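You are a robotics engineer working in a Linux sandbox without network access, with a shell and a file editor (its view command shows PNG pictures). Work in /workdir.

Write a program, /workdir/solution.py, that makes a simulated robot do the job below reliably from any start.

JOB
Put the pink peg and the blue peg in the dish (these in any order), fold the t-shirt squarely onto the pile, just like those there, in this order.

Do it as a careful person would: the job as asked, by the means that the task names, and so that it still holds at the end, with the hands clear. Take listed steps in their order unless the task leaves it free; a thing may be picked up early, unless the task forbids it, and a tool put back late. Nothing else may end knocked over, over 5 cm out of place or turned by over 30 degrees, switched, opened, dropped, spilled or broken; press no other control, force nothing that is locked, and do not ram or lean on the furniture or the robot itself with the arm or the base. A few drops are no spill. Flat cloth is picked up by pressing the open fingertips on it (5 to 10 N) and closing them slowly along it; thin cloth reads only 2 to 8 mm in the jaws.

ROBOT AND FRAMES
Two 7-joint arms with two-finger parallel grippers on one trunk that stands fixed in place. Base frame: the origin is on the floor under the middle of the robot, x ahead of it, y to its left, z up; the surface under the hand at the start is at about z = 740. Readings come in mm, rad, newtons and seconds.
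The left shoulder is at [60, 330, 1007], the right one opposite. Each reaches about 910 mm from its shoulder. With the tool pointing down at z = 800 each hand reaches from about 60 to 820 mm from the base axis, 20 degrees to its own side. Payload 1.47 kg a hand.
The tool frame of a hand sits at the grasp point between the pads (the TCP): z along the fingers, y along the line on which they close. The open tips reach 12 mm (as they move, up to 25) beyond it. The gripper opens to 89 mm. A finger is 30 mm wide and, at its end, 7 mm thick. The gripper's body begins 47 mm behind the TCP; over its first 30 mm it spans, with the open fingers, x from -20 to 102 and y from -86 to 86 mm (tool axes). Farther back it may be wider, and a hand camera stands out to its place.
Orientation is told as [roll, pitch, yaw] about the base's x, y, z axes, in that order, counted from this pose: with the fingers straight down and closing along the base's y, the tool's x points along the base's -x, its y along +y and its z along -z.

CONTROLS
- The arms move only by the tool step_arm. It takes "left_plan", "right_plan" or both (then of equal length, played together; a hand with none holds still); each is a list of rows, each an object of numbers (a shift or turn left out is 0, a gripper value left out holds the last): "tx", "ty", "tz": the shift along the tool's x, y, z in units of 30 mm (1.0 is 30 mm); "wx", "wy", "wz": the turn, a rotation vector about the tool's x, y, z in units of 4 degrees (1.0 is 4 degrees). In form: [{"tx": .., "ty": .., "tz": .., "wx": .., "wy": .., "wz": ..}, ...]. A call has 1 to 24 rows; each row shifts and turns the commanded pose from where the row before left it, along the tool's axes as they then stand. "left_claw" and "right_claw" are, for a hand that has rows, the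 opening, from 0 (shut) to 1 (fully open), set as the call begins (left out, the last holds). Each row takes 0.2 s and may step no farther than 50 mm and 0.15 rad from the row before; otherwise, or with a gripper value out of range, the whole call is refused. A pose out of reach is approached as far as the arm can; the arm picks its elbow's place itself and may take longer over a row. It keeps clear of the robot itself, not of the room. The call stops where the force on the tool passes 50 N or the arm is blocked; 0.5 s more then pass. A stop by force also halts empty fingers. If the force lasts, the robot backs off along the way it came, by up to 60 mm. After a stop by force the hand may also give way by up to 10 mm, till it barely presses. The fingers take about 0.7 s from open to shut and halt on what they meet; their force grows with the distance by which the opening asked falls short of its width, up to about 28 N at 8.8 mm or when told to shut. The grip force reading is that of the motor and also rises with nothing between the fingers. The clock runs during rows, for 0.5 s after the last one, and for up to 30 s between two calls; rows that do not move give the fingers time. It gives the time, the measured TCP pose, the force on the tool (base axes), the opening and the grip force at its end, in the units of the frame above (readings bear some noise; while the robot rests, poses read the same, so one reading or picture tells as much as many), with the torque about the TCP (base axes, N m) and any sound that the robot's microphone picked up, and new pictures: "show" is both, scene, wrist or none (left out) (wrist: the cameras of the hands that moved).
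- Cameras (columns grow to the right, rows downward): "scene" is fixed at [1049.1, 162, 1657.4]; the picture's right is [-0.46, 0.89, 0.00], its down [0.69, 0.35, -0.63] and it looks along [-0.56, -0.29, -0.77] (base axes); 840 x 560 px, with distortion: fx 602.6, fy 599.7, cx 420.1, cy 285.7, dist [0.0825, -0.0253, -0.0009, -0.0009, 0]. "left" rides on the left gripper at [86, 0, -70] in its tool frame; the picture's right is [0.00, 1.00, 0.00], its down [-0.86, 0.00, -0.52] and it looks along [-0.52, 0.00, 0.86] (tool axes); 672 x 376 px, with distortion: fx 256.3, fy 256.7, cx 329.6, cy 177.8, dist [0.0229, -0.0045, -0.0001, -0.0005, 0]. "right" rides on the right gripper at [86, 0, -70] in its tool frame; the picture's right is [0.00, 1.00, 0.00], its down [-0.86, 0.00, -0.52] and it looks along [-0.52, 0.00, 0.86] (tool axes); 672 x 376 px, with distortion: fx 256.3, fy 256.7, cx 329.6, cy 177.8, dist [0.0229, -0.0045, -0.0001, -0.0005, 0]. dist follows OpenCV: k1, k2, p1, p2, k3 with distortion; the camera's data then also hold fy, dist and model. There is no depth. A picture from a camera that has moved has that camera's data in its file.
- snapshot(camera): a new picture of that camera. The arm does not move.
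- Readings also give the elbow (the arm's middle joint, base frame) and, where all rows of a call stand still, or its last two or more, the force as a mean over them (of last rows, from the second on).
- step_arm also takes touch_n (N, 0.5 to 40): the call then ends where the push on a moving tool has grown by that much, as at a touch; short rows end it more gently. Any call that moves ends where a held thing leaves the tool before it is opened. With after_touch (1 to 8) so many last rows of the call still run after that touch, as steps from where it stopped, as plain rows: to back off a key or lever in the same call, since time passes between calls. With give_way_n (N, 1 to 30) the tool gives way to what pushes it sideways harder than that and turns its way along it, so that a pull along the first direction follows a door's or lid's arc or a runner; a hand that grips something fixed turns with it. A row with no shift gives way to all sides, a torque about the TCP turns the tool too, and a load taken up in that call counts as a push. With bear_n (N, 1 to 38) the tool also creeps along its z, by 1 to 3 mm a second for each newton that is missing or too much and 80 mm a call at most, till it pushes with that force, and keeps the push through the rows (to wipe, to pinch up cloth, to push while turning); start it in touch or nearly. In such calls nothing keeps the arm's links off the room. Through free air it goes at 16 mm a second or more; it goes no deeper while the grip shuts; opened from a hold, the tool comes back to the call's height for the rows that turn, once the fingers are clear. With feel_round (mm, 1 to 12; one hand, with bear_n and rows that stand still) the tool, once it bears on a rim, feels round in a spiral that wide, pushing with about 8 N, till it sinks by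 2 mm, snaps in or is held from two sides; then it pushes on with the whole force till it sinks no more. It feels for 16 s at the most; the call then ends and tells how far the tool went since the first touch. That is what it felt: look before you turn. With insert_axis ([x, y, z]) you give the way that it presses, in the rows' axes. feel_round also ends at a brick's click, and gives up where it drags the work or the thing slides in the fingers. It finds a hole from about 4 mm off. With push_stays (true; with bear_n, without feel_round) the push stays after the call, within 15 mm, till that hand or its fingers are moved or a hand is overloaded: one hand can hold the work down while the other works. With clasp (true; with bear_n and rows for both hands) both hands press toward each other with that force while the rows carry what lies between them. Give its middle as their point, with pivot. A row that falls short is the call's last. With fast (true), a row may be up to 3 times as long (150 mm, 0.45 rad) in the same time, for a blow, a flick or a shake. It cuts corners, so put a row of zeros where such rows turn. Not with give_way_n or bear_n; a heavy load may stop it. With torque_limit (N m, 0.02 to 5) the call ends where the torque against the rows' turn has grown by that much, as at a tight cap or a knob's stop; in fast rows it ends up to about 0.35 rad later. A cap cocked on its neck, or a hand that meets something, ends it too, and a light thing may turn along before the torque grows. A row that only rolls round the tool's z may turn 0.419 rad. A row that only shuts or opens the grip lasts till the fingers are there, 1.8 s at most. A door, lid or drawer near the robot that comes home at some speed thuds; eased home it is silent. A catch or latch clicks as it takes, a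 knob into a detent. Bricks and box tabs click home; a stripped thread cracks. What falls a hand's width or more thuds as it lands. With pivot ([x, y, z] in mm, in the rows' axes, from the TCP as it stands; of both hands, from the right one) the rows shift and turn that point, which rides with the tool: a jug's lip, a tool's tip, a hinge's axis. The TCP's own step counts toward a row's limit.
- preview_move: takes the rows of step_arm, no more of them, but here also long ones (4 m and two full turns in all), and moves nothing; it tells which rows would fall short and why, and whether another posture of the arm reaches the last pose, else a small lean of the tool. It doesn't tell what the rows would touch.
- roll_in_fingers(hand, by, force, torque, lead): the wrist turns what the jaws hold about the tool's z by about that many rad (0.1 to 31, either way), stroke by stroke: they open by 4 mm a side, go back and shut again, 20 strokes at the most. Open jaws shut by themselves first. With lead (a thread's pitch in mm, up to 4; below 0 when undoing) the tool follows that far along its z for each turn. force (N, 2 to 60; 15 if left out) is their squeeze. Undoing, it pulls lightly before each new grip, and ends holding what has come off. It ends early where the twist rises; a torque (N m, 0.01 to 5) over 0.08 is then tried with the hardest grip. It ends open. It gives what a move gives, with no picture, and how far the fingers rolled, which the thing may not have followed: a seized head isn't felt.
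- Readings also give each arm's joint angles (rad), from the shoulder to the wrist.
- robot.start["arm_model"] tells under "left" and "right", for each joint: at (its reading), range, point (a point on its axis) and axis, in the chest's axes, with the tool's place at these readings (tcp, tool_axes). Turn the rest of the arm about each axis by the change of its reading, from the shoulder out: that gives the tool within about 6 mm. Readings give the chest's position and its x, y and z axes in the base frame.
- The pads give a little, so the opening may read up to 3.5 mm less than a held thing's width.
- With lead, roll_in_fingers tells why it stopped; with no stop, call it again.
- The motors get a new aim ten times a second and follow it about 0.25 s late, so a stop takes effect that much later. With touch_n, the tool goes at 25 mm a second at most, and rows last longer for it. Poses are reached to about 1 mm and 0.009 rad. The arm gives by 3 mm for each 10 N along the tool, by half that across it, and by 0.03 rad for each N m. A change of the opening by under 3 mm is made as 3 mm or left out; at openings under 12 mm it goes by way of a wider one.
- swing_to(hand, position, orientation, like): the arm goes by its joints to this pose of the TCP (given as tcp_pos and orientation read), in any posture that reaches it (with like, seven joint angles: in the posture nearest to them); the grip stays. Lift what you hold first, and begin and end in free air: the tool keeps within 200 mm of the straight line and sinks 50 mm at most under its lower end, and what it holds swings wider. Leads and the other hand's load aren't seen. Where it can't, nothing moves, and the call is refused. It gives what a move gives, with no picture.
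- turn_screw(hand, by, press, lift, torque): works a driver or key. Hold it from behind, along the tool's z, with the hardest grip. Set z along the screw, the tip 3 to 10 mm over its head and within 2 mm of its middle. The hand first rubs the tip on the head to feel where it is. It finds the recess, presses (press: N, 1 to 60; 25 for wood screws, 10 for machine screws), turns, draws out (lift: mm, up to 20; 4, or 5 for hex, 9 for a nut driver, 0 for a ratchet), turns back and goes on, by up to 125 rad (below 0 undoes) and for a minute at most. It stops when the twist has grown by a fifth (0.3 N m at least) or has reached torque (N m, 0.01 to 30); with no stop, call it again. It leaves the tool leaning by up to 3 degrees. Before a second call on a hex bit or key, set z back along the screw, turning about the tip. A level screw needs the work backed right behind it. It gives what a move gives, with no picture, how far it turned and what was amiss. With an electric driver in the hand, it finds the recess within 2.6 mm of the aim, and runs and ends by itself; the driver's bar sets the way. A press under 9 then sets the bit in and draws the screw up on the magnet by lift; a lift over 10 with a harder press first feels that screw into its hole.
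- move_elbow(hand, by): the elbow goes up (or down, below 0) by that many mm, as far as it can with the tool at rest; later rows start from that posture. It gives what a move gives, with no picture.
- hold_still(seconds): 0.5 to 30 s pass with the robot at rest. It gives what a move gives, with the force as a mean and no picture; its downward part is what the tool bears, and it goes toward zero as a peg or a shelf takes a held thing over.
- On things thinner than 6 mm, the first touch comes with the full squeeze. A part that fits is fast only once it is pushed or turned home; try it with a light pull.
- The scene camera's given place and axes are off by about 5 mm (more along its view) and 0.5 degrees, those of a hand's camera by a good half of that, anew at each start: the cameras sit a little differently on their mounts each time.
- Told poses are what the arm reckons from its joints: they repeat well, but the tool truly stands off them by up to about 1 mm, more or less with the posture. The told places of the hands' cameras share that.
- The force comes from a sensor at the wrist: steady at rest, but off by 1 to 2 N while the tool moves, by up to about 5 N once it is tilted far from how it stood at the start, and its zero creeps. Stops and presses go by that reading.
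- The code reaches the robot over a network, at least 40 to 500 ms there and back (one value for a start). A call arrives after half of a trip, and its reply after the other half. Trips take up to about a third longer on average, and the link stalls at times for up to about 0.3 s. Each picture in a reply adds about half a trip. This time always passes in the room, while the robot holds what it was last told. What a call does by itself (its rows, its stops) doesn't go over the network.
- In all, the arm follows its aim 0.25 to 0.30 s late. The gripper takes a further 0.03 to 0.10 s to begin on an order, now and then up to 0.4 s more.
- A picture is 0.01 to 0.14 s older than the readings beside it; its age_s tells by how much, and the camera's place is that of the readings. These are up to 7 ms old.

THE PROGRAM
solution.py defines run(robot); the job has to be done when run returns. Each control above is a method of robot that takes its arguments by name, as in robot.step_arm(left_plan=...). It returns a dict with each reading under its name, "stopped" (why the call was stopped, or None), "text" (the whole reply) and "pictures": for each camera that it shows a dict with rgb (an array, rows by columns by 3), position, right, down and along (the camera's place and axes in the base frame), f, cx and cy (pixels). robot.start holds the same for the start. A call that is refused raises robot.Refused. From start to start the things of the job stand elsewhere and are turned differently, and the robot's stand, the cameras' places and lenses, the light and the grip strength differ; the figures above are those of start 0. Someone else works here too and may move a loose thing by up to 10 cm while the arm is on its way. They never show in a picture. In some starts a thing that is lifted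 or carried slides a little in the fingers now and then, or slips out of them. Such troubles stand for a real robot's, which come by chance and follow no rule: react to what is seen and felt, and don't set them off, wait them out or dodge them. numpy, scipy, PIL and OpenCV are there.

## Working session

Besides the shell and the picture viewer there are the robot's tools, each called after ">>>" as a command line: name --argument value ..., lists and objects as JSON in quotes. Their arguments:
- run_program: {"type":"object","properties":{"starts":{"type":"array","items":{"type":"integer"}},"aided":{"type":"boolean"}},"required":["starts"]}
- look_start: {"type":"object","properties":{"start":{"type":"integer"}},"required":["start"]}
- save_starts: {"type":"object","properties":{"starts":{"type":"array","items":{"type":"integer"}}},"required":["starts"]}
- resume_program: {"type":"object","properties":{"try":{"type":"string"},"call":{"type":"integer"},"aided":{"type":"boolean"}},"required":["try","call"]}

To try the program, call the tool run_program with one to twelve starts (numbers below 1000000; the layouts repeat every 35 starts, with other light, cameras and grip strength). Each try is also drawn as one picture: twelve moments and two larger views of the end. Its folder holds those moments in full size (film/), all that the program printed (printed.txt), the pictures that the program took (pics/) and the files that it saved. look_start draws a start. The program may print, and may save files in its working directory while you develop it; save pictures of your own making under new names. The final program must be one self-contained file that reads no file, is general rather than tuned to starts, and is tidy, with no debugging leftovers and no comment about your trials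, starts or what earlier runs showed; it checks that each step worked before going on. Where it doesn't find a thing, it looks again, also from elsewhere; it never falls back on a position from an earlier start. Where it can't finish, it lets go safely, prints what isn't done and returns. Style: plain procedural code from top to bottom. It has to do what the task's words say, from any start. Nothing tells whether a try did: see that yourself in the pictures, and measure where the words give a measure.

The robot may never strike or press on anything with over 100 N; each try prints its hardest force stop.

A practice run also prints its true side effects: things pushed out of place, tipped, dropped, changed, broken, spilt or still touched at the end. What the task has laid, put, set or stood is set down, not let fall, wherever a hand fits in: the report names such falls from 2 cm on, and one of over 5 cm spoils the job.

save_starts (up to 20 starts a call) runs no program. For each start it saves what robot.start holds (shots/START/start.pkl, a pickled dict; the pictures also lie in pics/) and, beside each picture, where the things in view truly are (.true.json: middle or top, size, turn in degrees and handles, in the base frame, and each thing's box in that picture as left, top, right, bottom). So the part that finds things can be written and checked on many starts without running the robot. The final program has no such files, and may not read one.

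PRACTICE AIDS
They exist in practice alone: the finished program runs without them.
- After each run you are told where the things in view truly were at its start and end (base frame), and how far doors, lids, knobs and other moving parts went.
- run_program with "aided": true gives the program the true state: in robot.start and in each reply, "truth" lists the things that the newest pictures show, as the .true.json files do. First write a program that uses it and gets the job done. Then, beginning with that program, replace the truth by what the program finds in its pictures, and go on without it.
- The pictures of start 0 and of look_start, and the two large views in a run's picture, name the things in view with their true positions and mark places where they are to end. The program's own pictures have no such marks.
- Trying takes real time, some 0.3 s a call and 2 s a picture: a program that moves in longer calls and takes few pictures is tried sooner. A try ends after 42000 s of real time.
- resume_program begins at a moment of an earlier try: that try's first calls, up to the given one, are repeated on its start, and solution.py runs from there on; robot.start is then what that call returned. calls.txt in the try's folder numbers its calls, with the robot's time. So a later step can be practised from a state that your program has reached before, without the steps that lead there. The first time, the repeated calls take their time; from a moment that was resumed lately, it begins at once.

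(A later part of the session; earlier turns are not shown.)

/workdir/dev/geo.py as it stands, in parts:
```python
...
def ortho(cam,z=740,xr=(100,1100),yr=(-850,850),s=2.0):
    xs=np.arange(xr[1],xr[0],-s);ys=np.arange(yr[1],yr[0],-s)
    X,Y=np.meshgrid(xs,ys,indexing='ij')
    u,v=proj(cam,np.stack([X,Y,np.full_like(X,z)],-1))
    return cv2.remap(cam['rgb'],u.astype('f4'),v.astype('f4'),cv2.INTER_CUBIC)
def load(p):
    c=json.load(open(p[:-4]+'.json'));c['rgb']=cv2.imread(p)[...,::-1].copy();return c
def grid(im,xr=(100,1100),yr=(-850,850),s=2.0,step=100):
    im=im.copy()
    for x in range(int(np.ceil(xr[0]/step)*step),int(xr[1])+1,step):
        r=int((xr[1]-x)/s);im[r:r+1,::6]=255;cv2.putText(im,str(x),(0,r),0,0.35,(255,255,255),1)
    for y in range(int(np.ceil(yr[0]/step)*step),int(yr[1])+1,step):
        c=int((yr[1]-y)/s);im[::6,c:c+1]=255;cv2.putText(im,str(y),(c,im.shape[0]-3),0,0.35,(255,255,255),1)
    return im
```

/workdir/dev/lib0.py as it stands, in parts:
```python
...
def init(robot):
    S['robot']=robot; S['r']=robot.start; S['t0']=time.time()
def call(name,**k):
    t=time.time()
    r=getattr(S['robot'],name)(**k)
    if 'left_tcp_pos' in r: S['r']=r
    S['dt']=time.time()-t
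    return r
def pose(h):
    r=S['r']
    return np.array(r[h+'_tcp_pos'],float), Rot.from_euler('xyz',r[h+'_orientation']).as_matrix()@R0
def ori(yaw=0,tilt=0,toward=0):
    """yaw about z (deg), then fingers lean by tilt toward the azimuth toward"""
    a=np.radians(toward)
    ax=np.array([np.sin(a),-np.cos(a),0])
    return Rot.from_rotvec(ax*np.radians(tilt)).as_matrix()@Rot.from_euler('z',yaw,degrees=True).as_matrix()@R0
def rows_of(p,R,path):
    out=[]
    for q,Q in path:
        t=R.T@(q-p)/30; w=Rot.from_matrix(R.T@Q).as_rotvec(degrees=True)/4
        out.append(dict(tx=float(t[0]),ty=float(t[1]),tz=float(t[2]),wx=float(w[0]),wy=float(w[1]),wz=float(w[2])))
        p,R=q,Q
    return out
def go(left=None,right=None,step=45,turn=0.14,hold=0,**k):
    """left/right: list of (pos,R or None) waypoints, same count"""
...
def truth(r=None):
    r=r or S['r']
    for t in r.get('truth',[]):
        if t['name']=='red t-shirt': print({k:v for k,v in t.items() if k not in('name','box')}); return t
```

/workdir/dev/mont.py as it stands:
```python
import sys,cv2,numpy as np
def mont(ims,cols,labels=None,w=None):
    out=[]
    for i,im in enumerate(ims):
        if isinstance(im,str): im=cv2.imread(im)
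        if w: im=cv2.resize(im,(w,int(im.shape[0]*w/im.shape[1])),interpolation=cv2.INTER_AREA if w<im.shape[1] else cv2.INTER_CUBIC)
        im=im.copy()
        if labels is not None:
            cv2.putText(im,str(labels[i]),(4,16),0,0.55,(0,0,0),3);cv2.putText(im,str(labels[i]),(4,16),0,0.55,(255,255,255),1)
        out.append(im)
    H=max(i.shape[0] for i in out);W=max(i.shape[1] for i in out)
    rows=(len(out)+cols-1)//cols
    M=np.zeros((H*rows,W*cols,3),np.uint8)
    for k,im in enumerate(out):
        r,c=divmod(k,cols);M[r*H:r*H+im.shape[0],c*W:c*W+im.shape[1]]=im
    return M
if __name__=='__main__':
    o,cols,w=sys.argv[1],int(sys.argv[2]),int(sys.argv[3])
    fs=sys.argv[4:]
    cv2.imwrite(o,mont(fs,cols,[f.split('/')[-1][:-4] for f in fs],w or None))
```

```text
go t=37.8 real=4.0 right [448.9, -51.0, 768.1] err 4.2 F[-0.2, 0.5, 0.2] w 44.5 g 0.0 
go t=39.7 real=4.3 right [448.8, -51.1, 763.5] err 4.6 F[-2.1, -0.8, 5.5] w 44.7 g 1.8 
go t=40.9 real=2.9 right [449.1, -51.3, 764.2] err 0.8 F[0.0, 0.6, 0.2] w 0.0 g 21.5 stopped in row 1 (right hand): the held thing left the tool; the commanded pose is now the measured one
t: 40.9
left_tcp_pos: [300.8, 449.6, 1099.8]
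left_orientation: [0.0, 0.0, 0.002]
left_wrist_force: [0.1, -0.3, 0.0]
left_moment: [0.04, 0.02, 0.0]
left_gripper_width: 88.9
left_gripper_force: 0.0
left_joint angles: [0.689, -0.995, -0.599, 2.215, -0.508, 1.799, -2.932]
left_elbow: [-92.9, 494.1, 1202.9]
right_tcp_pos: [449.1, -51.3, 764.2]
right_orientation: [-0.002, 0.002, 0.002]
right_wrist_force: [0.0, 0.6, 0.2]
right_moment: [-0.08, 0.0, -0.01]
right_gripper_width: 0.0
right_gripper_force: 21.5
right_joint angles: [1.019, 0.407, -0.391, 2.203, 0.278, 0.581, -2.721]
right_elbow: [160.9, -203.9, 1256.9]
right joints allow a turn about the tool's z of: [6.283, -1.222]
chest position: [-0.0, 0.0, 1006.9]
chest axes: [[1.0, 0.0, 0.0], [0.0, 1.0, 0.0], [0.0, 0.0, 1.0]]
stopped in row 1 (right hand): the held thing left the tool; the commanded pose is now the measured one
go t=42.4 real=2.5 right [450.8, -49.6, 772.8] err 1.2 F[-0.4, 0.2, 0.5] w 44.7 g 0.0 
go t=44.2 real=3.7 right [450.6, -49.1, 763.5] err 9.3 F[-4.9, -1.7, 9.9] w 45.2 g 1.8 
go t=45.7 real=2.7 right [451.4, -50.0, 764.2] err 1.4 F[-2.9, -2.7, 12.2] w 0.0 g 22.8 
go t=47.1 real=2.2 right [450.0, -49.6, 795.3] err 4.7 F[-0.3, 0.3, 0.5] w 88.9 g 0.0 
1798408230.8005028

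start 315: the program ran to its end; ended at 57 s after 29 calls; force stops 1, the hardest at 50 N; side effects: none; picture: runs/004_start315/film.png
truly, at the start (base frame, mm): pink peg middle [292.0, 283.0, 754.0], turned -133.0 degrees; line dish top [521.0, 309.0, 744.0], turned -58.0 degrees; blue peg middle [343.0, 236.0, 754.0], turned -133.0 degrees; red t-shirt middle [714.0, -459.0, 772.0], its own corners (two of the hem, then the upper outer ends) [[644.0, -495.0, 741.0], [706.0, -458.0, 741.0], [799.0, -529.0, 741.0], [633.0, -411.0, 741.0]], the middle of its top edge [800.0, -446.0, 745.0], 21% lying open; folded yellow t-shirt middle [353.0, -369.0, 771.0], turned -82.0 degrees; folded blue t-shirt middle [364.0, -359.0, 750.0], turned -85.0 degrees; wooden mat middle [318.0, 259.0, 743.0], turned -133.0 degrees; dish middle [521.0, 309.0, 760.0], turned -58.0 degrees
truly, at the end (base frame, mm): pink peg middle [292.0, 283.0, 754.0], turned -133.0 degrees; line dish top [521.0, 309.0, 744.0], turned -58.0 degrees; blue peg middle [343.0, 236.0, 754.0], turned -133.0 degrees; red t-shirt middle [714.0, -459.0, 772.0], its own corners (two of the hem, then the upper outer ends) [[644.0, -495.0, 741.0], [706.0, -458.0, 741.0], [799.0, -529.0, 741.0], [633.0, -411.0, 741.0]], the middle of its top edge [800.0, -446.0, 745.0], 21% lying open; folded blue t-shirt middle [364.0, -359.0, 750.0], turned -85.0 degrees; folded yellow t-shirt middle [353.0, -369.0, 771.0], turned -82.0 degrees; wooden mat middle [318.0, 259.0, 743.0], turned -133.0 degrees; dish middle [521.0, 309.0, 760.0], turned -58.0 degrees
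mean force: [0.18, 0.11, 0.15]
left_moment: [-0.01, 0.03, 0.0]
left_gripper_width: 88.8
left_gripper_force: 0.1
left_joint angles: [0.834, -1.079, -0.627, 2.203, -0.576, 1.873, -2.824]
left_elbow: [-77.0, 527.1, 1183.0]
right_tcp_pos: [450.9, -50.2, 764.4]
right_orientation: [0.002, 0.0, 0.0]
right_wrist_force: [-0.6, -0.5, 7.4]
right_mean force: [-0.59, -0.59, 7.24]
right_moment: [-0.01, 0.04, -0.01]
right_gripper_width: 0.0
right_gripper_force: 22.9
right_joint angles: [1.267, 0.475, -0.641, 2.182, 0.487, 0.625, -2.866]
right_elbow: [140.9, -175.9, 1247.9]
right joints allow a turn about the tool's z of: [6.283, -1.222]
chest position: [-0.1, -0.1, 1007.1]
chest axes: [[1.0, 0.0, 0.0001], [0.0, 1.0, 0.0], [-0.0001, 0.0, 1.0]]
go t=45.9 real=3.1 right [448.8, -49.9, 769.3] err 3.0 F[-0.1, 0.1, -0.3] w 44.8 g 0.0 
go t=48.0 real=2.8 right [449.1, -49.1, 763.6] err 5.8 F[-3.1, -0.6, 5.6] w 45.2 g 1.1 
go t=49.7 real=2.4 right [448.6, -50.0, 764.5] err 1.4 F[-0.3, 0.4, 0.7] w 0.0 g 21.1 stopped in row 1 (right hand): the force on the tool passed its limit at 50 N (the readings are from after the stop); the commanded pose is now the measured one
t: 49.7
left_tcp_pos: [300.8, 448.3, 1099.9]
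left_orientation: [0.004, 0.0, 0.002]
left_wrist_force: [0.2, 0.0, 0.2]
left_moment: [0.0, 0.03, 0.0]
left_gripper_width: 88.8
left_gripper_force: 0.1
left_joint angles: [0.834, -1.079, -0.627, 2.203, -0.576, 1.873, -2.824]
left_elbow: [-77.0, 527.1, 1183.0]
right_tcp_pos: [448.6, -50.0, 764.5]
right_orientation: [0.0, 0.0, 0.002]
right_wrist_force: [-0.3, 0.4, 0.7]
right_moment: [-0.07, -0.06, 0.0]
right_gripper_width: 0.0
right_gripper_force: 21.1
right_joint angles: [1.264, 0.466, -0.634, 2.189, 0.475, 0.621, -2.857]
right_elbow: [140.9, -178.1, 1250.1]
right joints allow a turn about the tool's z of: [6.283, -1.222]
chest position: [0.0, -0.1, 1007.1]
chest axes: [[1.0, 0.0, 0.0], [0.0, 1.0, 0.0], [0.0, 0.0, 1.0]]
stops so far: 1, the hardest at 50 N
stopped in row 1 (right hand): the force on the tool passed its limit at 50 N (the readings are from after the stop); the commanded pose is now the measured one
go t=51.4 real=3.1 right [450.8, -49.8, 771.8] err 0.8 F[0.3, 0.3, 0.1] w 44.4 g 0.0 
go t=53.5 real=2.9 right [451.0, -49.5, 763.8] err 8.0 F[-1.9, -0.6, 6.7] w 44.8 g 0.8 
go t=55.2 real=2.6 right [451.5, -50.7, 764.6] err 1.5 F[-1.5, -2.1, 10.0] w 0.0 g 21.6 
go t=56.9 real=2.8 right [449.4, -49.5, 795.6] err 4.5 F[-0.4, 0.3, 0.0] w 88.8 g 0.0 
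1798408275.139326

start 350: the program ran to its end; ended at 49 s after 29 calls; force stops 1, the hardest at 50 N; side effects: none; picture: runs/004_start350/film.png
truly, at the start (base frame, mm): pink peg middle [292.0, 283.0, 754.0], turned -133.0 degrees; line dish top [521.0, 309.0, 744.0], turned -58.0 degrees; blue peg middle [343.0, 236.0, 754.0], turned -133.0 degrees; red t-shirt middle [714.0, -459.0, 772.0], its own corners (two of the hem, then the upper outer ends) [[644.0, -495.0, 741.0], [706.0, -458.0, 741.0], [799.0, -529.0, 741.0], [633.0, -411.0, 741.0]], the middle of its top edge [800.0, -446.0, 745.0], 21% lying open; folded yellow t-shirt middle [353.0, -369.0, 771.0], turned -82.0 degrees; folded blue t-shirt middle [364.0, -359.0, 750.0], turned -85.0 degrees; wooden mat middle [318.0, 259.0, 743.0], turned -133.0 degrees; dish middle [521.0, 309.0, 760.0], turned -58.0 degrees
truly, at the end (base frame, mm): pink peg middle [292.0, 283.0, 754.0], turned -133.0 degrees; line dish top [521.0, 309.0, 744.0], turned -58.0 degrees; blue peg middle [343.0, 236.0, 754.0], turned -133.0 degrees; red t-shirt middle [714.0, -459.0, 772.0], its own corners (two of the hem, then the upper outer ends) [[644.0, -495.0, 741.0], [706.0, -458.0, 741.0], [799.0, -529.0, 741.0], [633.0, -411.0, 741.0]], the middle of its top edge [800.0, -446.0, 745.0], 21% lying open; folded blue t-shirt middle [364.0, -359.0, 750.0], turned -85.0 degrees; folded yellow t-shirt middle [353.0, -369.0, 771.0], turned -82.0 degrees; wooden mat middle [318.0, 259.0, 743.0], turned -133.0 degrees; dish middle [521.0, 309.0, 760.0], turned -58.0 degrees
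.3
left_tcp_pos: [300.4, 448.9, 1100.3]
left_orientation: [0.0, 0.0, 0.0]
left_wrist_force: [-0.2, -0.2, 0.2]
left_mean force: [-0.09, -0.19, 0.06]
left_moment: [0.03, -0.03, 0.0]
left_gripper_width: 88.8
left_gripper_force: 0.1
left_joint angles: [0.846, -1.089, -0.63, 2.201, -0.579, 1.881, -2.817]
left_elbow: [-76.0, 530.0, 1180.9]
right_tcp_pos: [451.0, -48.9, 764.3]
right_orientation: [0.002, 0.0, 0.002]
right_wrist_force: [-0.3, -0.1, 6.1]
right_mean force: [-0.32, -0.53, 6.98]
right_moment: [-0.09, 0.03, 0.0]
right_gripper_width: 0.0
right_gripper_force: 13.2
right_joint angles: [2.716, -0.775, -2.046, 2.129, -0.96, 0.862, -1.874]
right_elbow: [282.0, -379.0, 1198.9]
right joints allow a turn about the tool's z of: [5.061, -1.222]
chest position: [-0.2, 0.1, 1006.9]
chest axes: [[1.0, 0.0, 0.0001], [0.0, 1.0, 0.0], [-0.0001, 0.0, 1.0]]
go t=37.8 real=2.7 right [448.6, -51.1, 769.0] err 3.5 F[-0.1, 0.3, 0.1] w 44.4 g 0.1 
go t=39.6 real=2.8 right [448.7, -50.1, 763.5] err 5.6 F[-3.5, -1.9, 7.5] w 44.9 g 1.5 
go t=42.2 real=4.2 right [450.0, -49.8, 764.5] err 1.7 F[-0.6, 0.1, 7.6] w 0.0 g 17.1 
t: 42.2
left_tcp_pos: [300.4, 448.9, 1100.3]
left_orientation: [0.0, 0.0, 0.0]
left_wrist_force: [-0.1, -0.2, 0.1]
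left_mean force: [-0.1, -0.22, 0.03]
left_moment: [0.03, -0.02, 0.0]
left_gripper_width: 88.8
left_gripper_force: 0.1
left_joint angles: [0.846, -1.087, -0.63, 2.201, -0.579, 1.881, -2.817]
left_elbow: [-76.0, 530.0, 1180.9]
right_tcp_pos: [450.0, -49.8, 764.5]
right_orientation: [0.0, 0.0, 0.003]
right_wrist_force: [-0.6, 0.1, 7.6]
right_mean force: [-0.42, 0.32, 7.08]
right_moment: [-0.09, 0.01, 0.0]
right_gripper_width: 0.0
right_gripper_force: 17.1
right_joint angles: [2.709, -0.777, -2.039, 2.133, -0.963, 0.866, -1.874]
right_elbow: [281.1, -381.0, 1198.9]
right joints allow a turn about the tool's z of: [5.061, -1.222]
chest position: [-0.2, 0.1, 1006.9]
chest axes: [[1.0, 0.0, 0.0001], [0.0, 1.0, 0.0], [-0.0001, 0.0, 1.0]]
go t=43.6 real=2.5 right [448.7, -50.7, 769.1] err 3.3 F[-0.2, 0.2, 0.1] w 44.9 g 0.0 
go t=46.0 real=3.7 right [449.4, -49.5, 763.5] err 5.8 F[-2.1, -1.3, 10.8] w 44.9 g 5.2 
go t=47.2 real=1.8 right [449.3, -50.9, 764.6] err 1.8 F[-0.4, 0.6, 1.3] w 0.0 g 18.7 stopped in row 1 (right hand): the force on the tool passed its limit at 50 N (the readings are from after the stop); the commanded pose is now the measured one
go t=48.5 real=1.9 right [450.2, -50.0, 799.1] err 0.9 F[0.0, 0.4, -0.1] w 88.3 g 0.2 
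1798408279.4949343

start 385: the program ran to its end; ended at 48 s after 29 calls; force stops 1, the hardest at 50 N; side effects: none; picture: runs/004_start385/film.png
truly, at the start (base frame, mm): pink peg middle [292.0, 283.0, 754.0], turned -133.0 degrees; line dish top [521.0, 309.0, 744.0], turned -58.0 degrees; blue peg middle [343.0, 236.0, 754.0], turned -133.0 degrees; red t-shirt middle [714.0, -459.0, 772.0], its own corners (two of the hem, then the upper outer ends) [[644.0, -495.0, 741.0], [706.0, -458.0, 741.0], [799.0, -529.0, 741.0], [633.0, -411.0, 741.0]], the middle of its top edge [800.0, -446.0, 745.0], 21% lying open; folded yellow t-shirt middle [353.0, -369.0, 771.0], turned -82.0 degrees; folded blue t-shirt middle [364.0, -359.0, 750.0], turned -85.0 degrees; wooden mat middle [318.0, 259.0, 743.0], turned -133.0 degrees; dish middle [521.0, 309.0, 760.0], turned -58.0 degrees
truly, at the end (base frame, mm): pink peg middle [292.0, 283.0, 754.0], turned -133.0 degrees; line dish top [521.0, 309.0, 744.0], turned -58.0 degrees; blue peg middle [343.0, 236.0, 754.0], turned -133.0 degrees; red t-shirt middle [714.0, -459.0, 772.0], its own corners (two of the hem, then the upper outer ends) [[644.0, -495.0, 741.0], [706.0, -458.0, 741.0], [799.0, -529.0, 741.0], [633.0, -411.0, 741.0]], the middle of its top edge [800.0, -446.0, 745.0], 21% lying open; folded blue t-shirt middle [364.0, -359.0, 750.0], turned -85.0 degrees; folded yellow t-shirt middle [353.0, -369.0, 771.0], turned -82.0 degrees; wooden mat middle [318.0, 259.0, 743.0], turned -133.0 degrees; dish middle [521.0, 309.0, 760.0], turned -58.0 degrees
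 0.03, -0.01]
left_gripper_width: 88.8
left_gripper_force: 0.0
left_joint angles: [0.826, -1.07, -0.628, 2.201, -0.569, 1.868, -2.834]
left_elbow: [-78.0, 525.0, 1185.0]
right_tcp_pos: [451.7, -50.4, 764.4]
right_orientation: [-0.001, 0.0, 0.0]
right_wrist_force: [-0.5, -0.1, 1.1]
right_mean force: [1.39, -1.4, 2.03]
right_moment: [-0.02, 0.01, 0.0]
right_gripper_width: 0.0
right_gripper_force: 22.6
right_joint angles: [1.176, 0.447, -0.55, 2.185, 0.405, 0.606, -2.808]
right_elbow: [150.0, -186.0, 1252.1]
right joints allow a turn about the tool's z of: [6.283, -1.222]
chest position: [-0.2, 0.1, 1006.9]
chest axes: [[1.0, 0.0, 0.0], [0.0, 1.0, 0.0], [0.0, 0.0, 1.0]]
stops so far: 1, the hardest at 50 N
stopped in row 2 (right hand): the force on the tool passed its limit at 50 N (the readings are from after the stop); the commanded pose is now the measured one
go t=37.2 real=2.5 right [450.3, -50.0, 772.5] err 0.6 F[-0.2, 0.0, -0.1] w 44.3 g 0.0 
go t=39.1 real=3.0 right [450.2, -49.4, 763.6] err 8.9 F[-3.1, -2.0, 9.1] w 44.8 g 1.4 
go t=41.5 real=3.6 right [450.8, -49.4, 764.1] err 0.8 F[0.5, 0.2, 5.5] w 0.0 g 20.8 
t: 41.5
left_tcp_pos: [301.1, 448.9, 1100.1]
left_orientation: [0.0, 0.002, 0.002]
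left_wrist_force: [0.2, 0.0, -0.1]
left_mean force: [0.16, 0.04, -0.03]
left_moment: [-0.01, 0.03, -0.01]
left_gripper_width: 88.8
left_gripper_force: 0.0
left_joint angles: [0.826, -1.07, -0.628, 2.201, -0.569, 1.868, -2.834]
left_elbow: [-78.0, 525.0, 1185.0]
right_tcp_pos: [450.8, -49.4, 764.1]
right_orientation: [0.002, -0.001, 0.001]
right_wrist_force: [0.5, 0.2, 5.5]
right_mean force: [0.25, 0.04, 6.41]
right_moment: [-0.01, 0.04, 0.01]
right_gripper_width: 0.0
right_gripper_force: 20.8
right_joint angles: [1.166, 0.443, -0.538, 2.189, 0.4, 0.602, -2.806]
right_elbow: [149.8, -187.8, 1252.2]
right joints allow a turn about the tool's z of: [6.283, -1.222]
chest position: [-0.3, 0.1, 1006.9]
chest axes: [[1.0, 0.0, 0.0001], [0.0, 1.0, 0.0], [-0.0001, 0.0, 1.0]]
stops so far: 1, the hardest at 50 N
go t=43.0 real=2.7 right [449.2, -51.2, 769.4] err 3.0 F[0.0, 0.1, 0.0] w 44.3 g 0.1 
go t=44.8 real=2.6 right [449.6, -50.4, 763.5] err 6.0 F[-3.6, -1.9, 7.9] w 44.8 g 1.7 
go t=46.4 real=2.3 right [450.2, -50.5, 764.2] err 0.9 F[0.0, 0.1, 0.0] w 0.0 g 21.0 stopped in row 1 (right hand): the held thing left the tool; the commanded pose is now the measured one
go t=47.8 real=1.8 right [450.2, -49.7, 800.5] err 0.6 F[0.0, 0.2, 0.0] w 88.8 g 0.0 
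1798408260.203492
```

```bash
cd /workdir; for d in runs/*; do echo $d $(head -1 $d/printed.txt) $(tail -1 $d/printed.txt); done; cat runs/*_start35/printed.txt | grep -v left_
```

```text
runs/003_start0 <class 'list'> taken 6.210773229598999
runs/004_start0 /workdir/runs/004_start0 1798408185.4440684 1798408276.4025328
runs/004_start105 /workdir/runs/004_start105 1798408135.778598 1798408240.9342213
runs/004_start140 /workdir/runs/004_start140 1798408138.8975992 1798408235.6878996
runs/004_start175 /workdir/runs/004_start175 1798408135.782468 1798408230.0593069
runs/004_start210 /workdir/runs/004_start210 1798408188.4207656 1798408269.8829155
runs/004_start245 /workdir/runs/004_start245 1798408192.3443372 1798408271.5395267
runs/004_start280 /workdir/runs/004_start280 1798408136.0080152 1798408230.8005028
runs/004_start315 /workdir/runs/004_start315 1798408190.704819 1798408275.139326
runs/004_start35 /workdir/runs/004_start35 1798408138.3324757 1798408236.5647414
runs/004_start350 /workdir/runs/004_start350 1798408188.9187562 1798408279.4949343
runs/004_start385 /workdir/runs/004_start385 1798408182.7703998 1798408260.203492
runs/004_start70 /workdir/runs/004_start70 1798408135.7779148 1798408239.3267207
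/workdir/runs/004_start35 1798408138.3324757
go t=3.1 real=5.0 left [300.4, 449.2, 1100.6] err 1.1 F[-0.2, -0.5, 0.1] w 88.9 g 0.0 right [450.7, -50.2, 799.4] err 0.9 F[-0.2, 0.3, 0.1] w 88.9 g 0.0 
go t=4.5 real=2.0 right [449.5, -50.7, 775.0] err 0.9 F[-0.4, 0.0, 0.4] w 88.9 g 0.0 
go t=6.6 real=3.9 right [450.1, -48.9, 752.2] err 7.3 F[-0.1, 0.1, 0.7] w 88.9 g 0.3 stopped in row 7 (right hand): the force on the tool changed by as much as was asked; the commanded pose now lies on the row's line, as far along as the tool got
go t=8.1 real=4.1 right [450.3, -50.0, 751.9] err 1.2 F[0.0, 0.3, 0.1] w 88.9 g 0.0 
CAL 1 88.9 [450.3, -50.0, 751.9] [0.0, 0.3, 0.1]
go t=9.5 real=2.9 right [450.2, -49.7, 775.0] err 0.4 F[0.2, 0.3, 0.3] w 66.9 g 0.1 
go t=11.2 real=2.7 right [450.1, -49.1, 759.5] err 14.5 F[0.1, 0.2, 0.8] w 66.9 g 0.1 stopped in row 6 (right hand): the force on the tool changed by as much as was asked; the commanded pose now lies on the row's line, as far along as the tool got
go t=12.7 real=2.7 right [449.9, -49.0, 759.5] err 0.2 F[0.2, 0.0, 0.7] w 66.9 g 0.0 
CAL 0.75 66.9 [449.9, -49.0, 759.5] [0.2, 0.0, 0.7]
go t=14.1 real=3.2 right [450.0, -50.8, 775.0] err 0.8 F[0.0, 0.2, 0.1] w 44.9 g 0.1 
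go t=15.7 real=2.9 right [451.1, -50.1, 763.5] err 18.5 F[-0.1, 0.3, 0.5] w 44.9 g 0.1 stopped in row 5 (right hand): the force on the tool changed by as much as was asked; the commanded pose now lies on the row's line, as far along as the tool got
go t=17.1 real=2.7 right [450.2, -50.6, 763.6] err 1.0 F[-0.2, 0.1, 0.2] w 44.9 g 0.1 
CAL 0.5 44.9 [450.2, -50.6, 763.6] [-0.2, 0.1, 0.2]
go t=18.6 real=3.0 right [450.1, -50.1, 774.1] err 0.9 F[-0.1, 0.1, 0.2] w 30.8 g 0.1 
go t=20.0 real=4.5 right [450.5, -50.2, 764.9] err 19.9 F[-0.2, -0.1, 1.0] w 30.8 g 0.0 stopped in row 4 (right hand): the force on the tool changed by as much as was asked; the commanded pose now lies on the row's line, as far along as the tool got
go t=21.4 real=3.5 right [450.3, -49.2, 764.9] err 1.0 F[-0.1, 0.2, 0.2] w 30.8 g 0.0 
CAL 0.35 30.8 [450.3, -49.2, 764.9] [-0.1, 0.2, 0.2]
go t=22.9 real=3.3 right [449.6, -50.4, 774.6] err 0.7 F[-0.1, 0.4, 0.3] w 17.6 g 0.0 
go t=24.2 real=2.9 right [449.7, -50.4, 765.1] err 20.1 F[-0.2, 0.2, 1.4] w 17.6 g 0.1 stopped in row 4 (right hand): the force on the tool changed by as much as was asked; the commanded pose now lies on the row's line, as far along as the tool got
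go t=25.7 real=3.9 right [449.8, -50.6, 765.1] err 0.2 F[-0.2, 0.3, 1.1] w 17.6 g 0.0 
CAL 0.2 17.6 [449.8, -50.6, 765.1] [-0.2, 0.3, 1.1]
go t=27.1 real=2.7 right [449.7, -49.5, 774.5] err 0.8 F[-0.3, 0.4, -0.1] w 0.0 g 22.7 
go t=28.6 real=3.5 right [450.2, -50.2, 764.2] err 19.2 F[-0.3, -0.1, 0.9] w 0.0 g 23.1 stopped in row 4 (right hand): the force on the tool changed by as much as was asked; the commanded pose now lies on the row's line, as far along as the tool got
go t=30.0 real=2.7 right [449.9, -50.1, 764.2] err 0.3 F[-0.4, 0.2, 0.6] w 0.0 g 23.3 
CAL 0.0 0.0 [449.9, -50.1, 764.2] [-0.4, 0.2, 0.6]
go t=31.4 real=4.4 right [450.6, -49.7, 772.4] err 0.8 F[-0.3, 0.5, 0.3] w 88.9 g 0.0 
go t=33.3 real=4.7 right [450.9, -49.9, 755.3] err 17.1 F[-0.2, 0.2, 0.1] w 88.9 g 0.1 
go t=36.3 real=5.1 right [451.1, -51.0, 764.2] err 9.0 F[-2.0, -3.0, 8.9] w 0.0 g 21.8 
t: 36.3
right_tcp_pos: [451.1, -51.0, 764.2]
right_orientation: [0.0, -0.001, 0.0]
right_wrist_force: [-2.0, -3.0, 8.9]
right_mean force: [-1.38, -2.7, 7.19]
right_moment: [-0.11, 0.03, 0.03]
right_gripper_width: 0.0
right_gripper_force: 21.8
right_joint angles: [1.234, 0.463, -0.609, 2.185, 0.457, 0.616, -2.845]
right_elbow: [143.9, -180.3, 1249.9]
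right joints allow a turn about the tool's z of: [6.283, -1.222]
chest position: [-0.1, -0.2, 1007.0]
chest axes: [[1.0, 0.0, 0.0002], [0.0, 1.0, 0.0001], [-0.0002, -0.0001, 1.0]]
go t=37.8 real=2.6 right [449.5, -48.8, 769.4] err 2.9 F[-0.3, 0.0, 0.2] w 44.4 g 0.1 
go t=39.6 real=3.3 right [449.3, -48.2, 763.5] err 5.9 F[-2.7, -0.8, 6.2] w 44.4 g 0.3 
go t=42.1 real=4.2 right [449.8, -49.1, 764.3] err 1.3 F[0.6, 0.3, 5.7] w 0.0 g 21.0 
t: 42.1
right_tcp_pos: [449.8, -49.1, 764.3]
right_orientation: [0.002, -0.001, 0.0]
right_wrist_force: [0.6, 0.3, 5.7]
right_mean force: [0.21, 0.04, 6.66]
right_moment: [-0.12, -0.02, 0.02]
right_gripper_width: 0.0
right_gripper_force: 21.0
right_joint angles: [1.229, 0.459, -0.599, 2.187, 0.45, 0.613, -2.838]
right_elbow: [145.0, -181.0, 1250.0]
right joints allow a turn about the tool's z of: [6.283, -1.222]
chest position: [-0.0, -0.1, 1007.0]
chest axes: [[1.0, 0.0, 0.0], [0.0, 1.0, 0.0], [0.0, 0.0, 1.0]]
go t=43.5 real=2.6 right [449.5, -49.3, 769.8] err 2.4 F[0.2, 0.6, 0.5] w 44.0 g 0.2 
go t=45.4 real=3.4 right [450.0, -49.9, 763.6] err 6.2 F[-1.1, -0.1, 6.6] w 44.4 g 1.4 
go t=46.8 real=3.2 right [450.1, -50.0, 764.2] err 0.6 F[-1.3, -1.6, 10.1] w 0.0 g 20.6 
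go t=48.2 real=2.4 right [449.4, -50.5, 796.3] err 3.8 F[-0.2, 0.1, 0.3] w 88.9 g 0.0 
1798408236.5647414
```

```bash
cd /workdir; python3 -c "
import sys;sys.path.insert(0,'dev')
from mont import *
from geo import *
P='runs/003_start0/pics'
xr=(570,870);yr=(-610,-310);s=0.5
ims=[]
for f in ['002_right','003_right','001_scene']:
    im=grid(ortho(load(f'{P}/{f}.png'),744,xr,yr,s),xr,yr,s,50)[...,::-1].copy()
    for k,p in enumerate([[643,-495],[706,-459],[799,-530],[633,-411],[800,-446]]):
        c=(int((yr[1]-p[1])/s),int((xr[1]-p[0])/s));cv2.circle(im,c,4,(0,255,0),1);cv2.putText(im,str(k),c,0,0.5,(0,255,0))
    ims.append(im)
cv2.imwrite('viz/a.jpg',mont(ims,3))
"
```

```text
(no output)
```

View /workdir/viz/a.jpg

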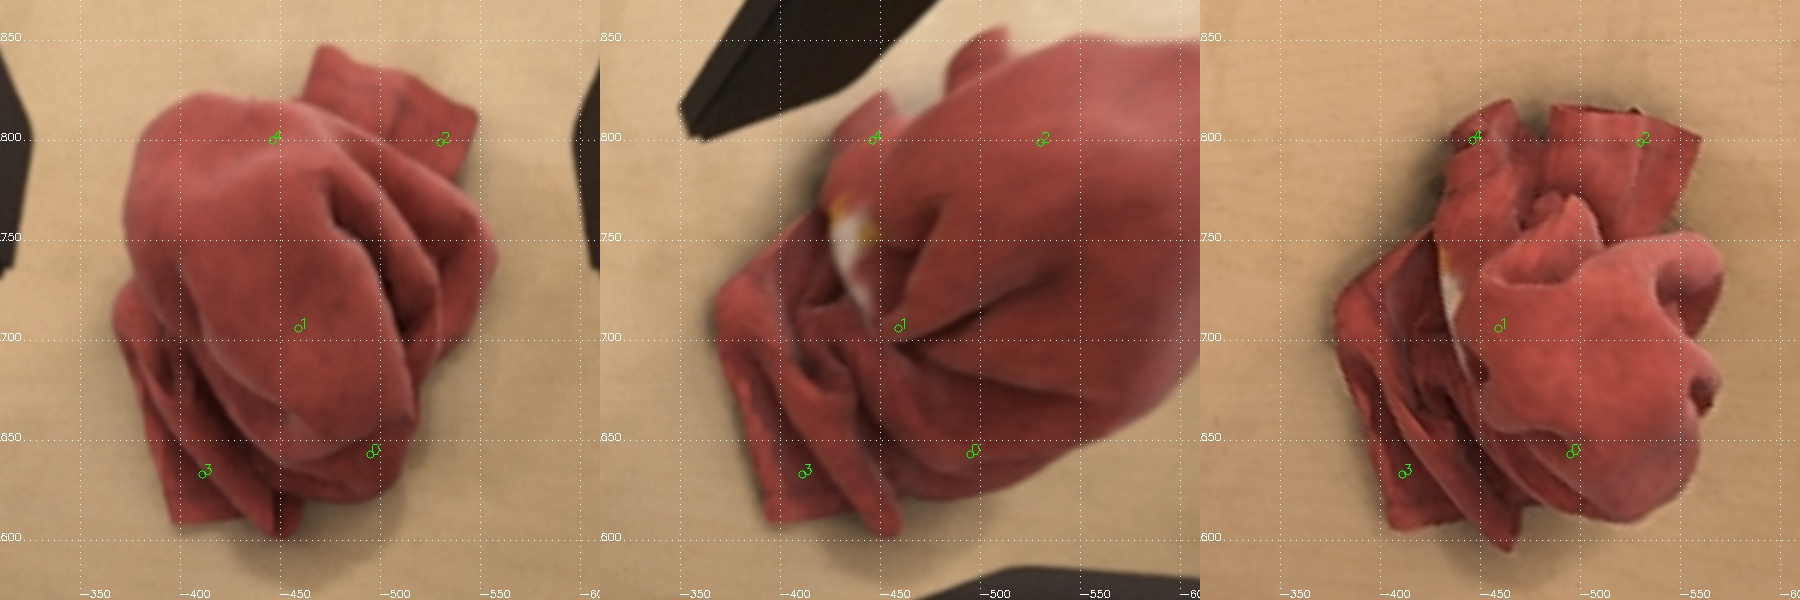

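```bash
cd /workdir; cat >> dev/lib0.py <<'EOF'
import builtins,os
def print(*a):
    with open('log.txt','a') as f: builtins.print(*a,file=f)
def start_no(): return int(os.getcwd().split('start')[-1].split('_')[0])
def ext(w): return float(np.interp(w,[0,17.6,30.8,44.9,66.9,88.9],[24.2,25.1,24.9,23.6,19.5,12]))
def tcp_for(p,R,w=0):
    """TCP such that the lowest fingertip edge is at p"""
    x,z=R[:,0],R[:,2]
    low=-np.sign(x[2])*x*min(1,abs(x[2])*8)*10
    return np.array(p,float)-z*ext(w)-low
def pinch(targets,opening=0.5,press=2.0,show=None):
    """targets: {hand:(xy,R)}"""
    k={h+'_claw':opening for h in targets}
    T={h:tcp_for([*p,740],R,opening*89) for h,(p,R) in targets.items()}
    go(**{h:[(T[h]+[0,0,70],targets[h][1]),(T[h]+[0,0,14],None)] for h in T},**k)
    for h in T:
        go(**{h:(T[h]-[0,0,6],None)},step=5,touch_n=3)
    rows={h+'_plan':rows_of(*pose(h),[(pose(h)[0]-[0,0,press],pose(h)[1])]) for h in T}
    call('step_arm',**rows)
    r=go(**{h:(None,None) for h in T},**{h+'_claw':0 for h in T},show=show)
    return r
EOF
cat > solution.py <<'EOF'
import sys,os; sys.path.insert(0,'/workdir/dev')
from lib0 import *
def run(robot):
    init(robot); v=start_no()//35
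    go(right=([600,-400,950],ori(0)),left=([300,480,1100],None))
    if v in (0,1,2,3,4,5):
        R=ori([0,0,0,-75,15,15][v]); pinch({'right':([[628,-405],[628,-405],[628,-405],[622,-412],[690,-385],[690,-385]][v],R)},show='both'); truth()
    elif v in (6,7,8):
        R=ori([-15,-15,75][v-6],25,0) if v<8 else ori(0,25,0); pinch({'right':([[797,-538],[797,-538],[803,-515]][v-6],R)},show='both'); truth()
    else:
        R=ori(0,25,0); pinch({'right':([800,-440],R)},show='both'); truth()
    p,R=pose('right')
    if v in (1,5):
        go(right=[(p+[0,20,40],None),([560,-150,800],None)],step=35,show='both');truth()
        go(right=[([500,60,800],None)],step=35,show='both');truth()
    elif v in (2,):
        go(right=[(p+[0,40,100],None),([560,-150,900],None)],step=35,show='both');truth()
        go(right=[([500,100,850],None)],step=35,show='both');truth()
    else:
        go(right=[([p[0]-40,p[1]+60,950],None),([560,-250,1150],ori(0,20,0))],show='both');truth()
        go(right=[([480,-100,1350],ori(0,45,0))],show='both');truth()
        if v in (3,7,10):
            go(right=[([480,-100,1250],None),([480,-100,1350],None)]*3,step=110,fast=True,show='both');truth()
        go(left=([250,350,1050],ori(-45,45,-45)),show='both');truth()
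EOF
```

```text
(no output)
```

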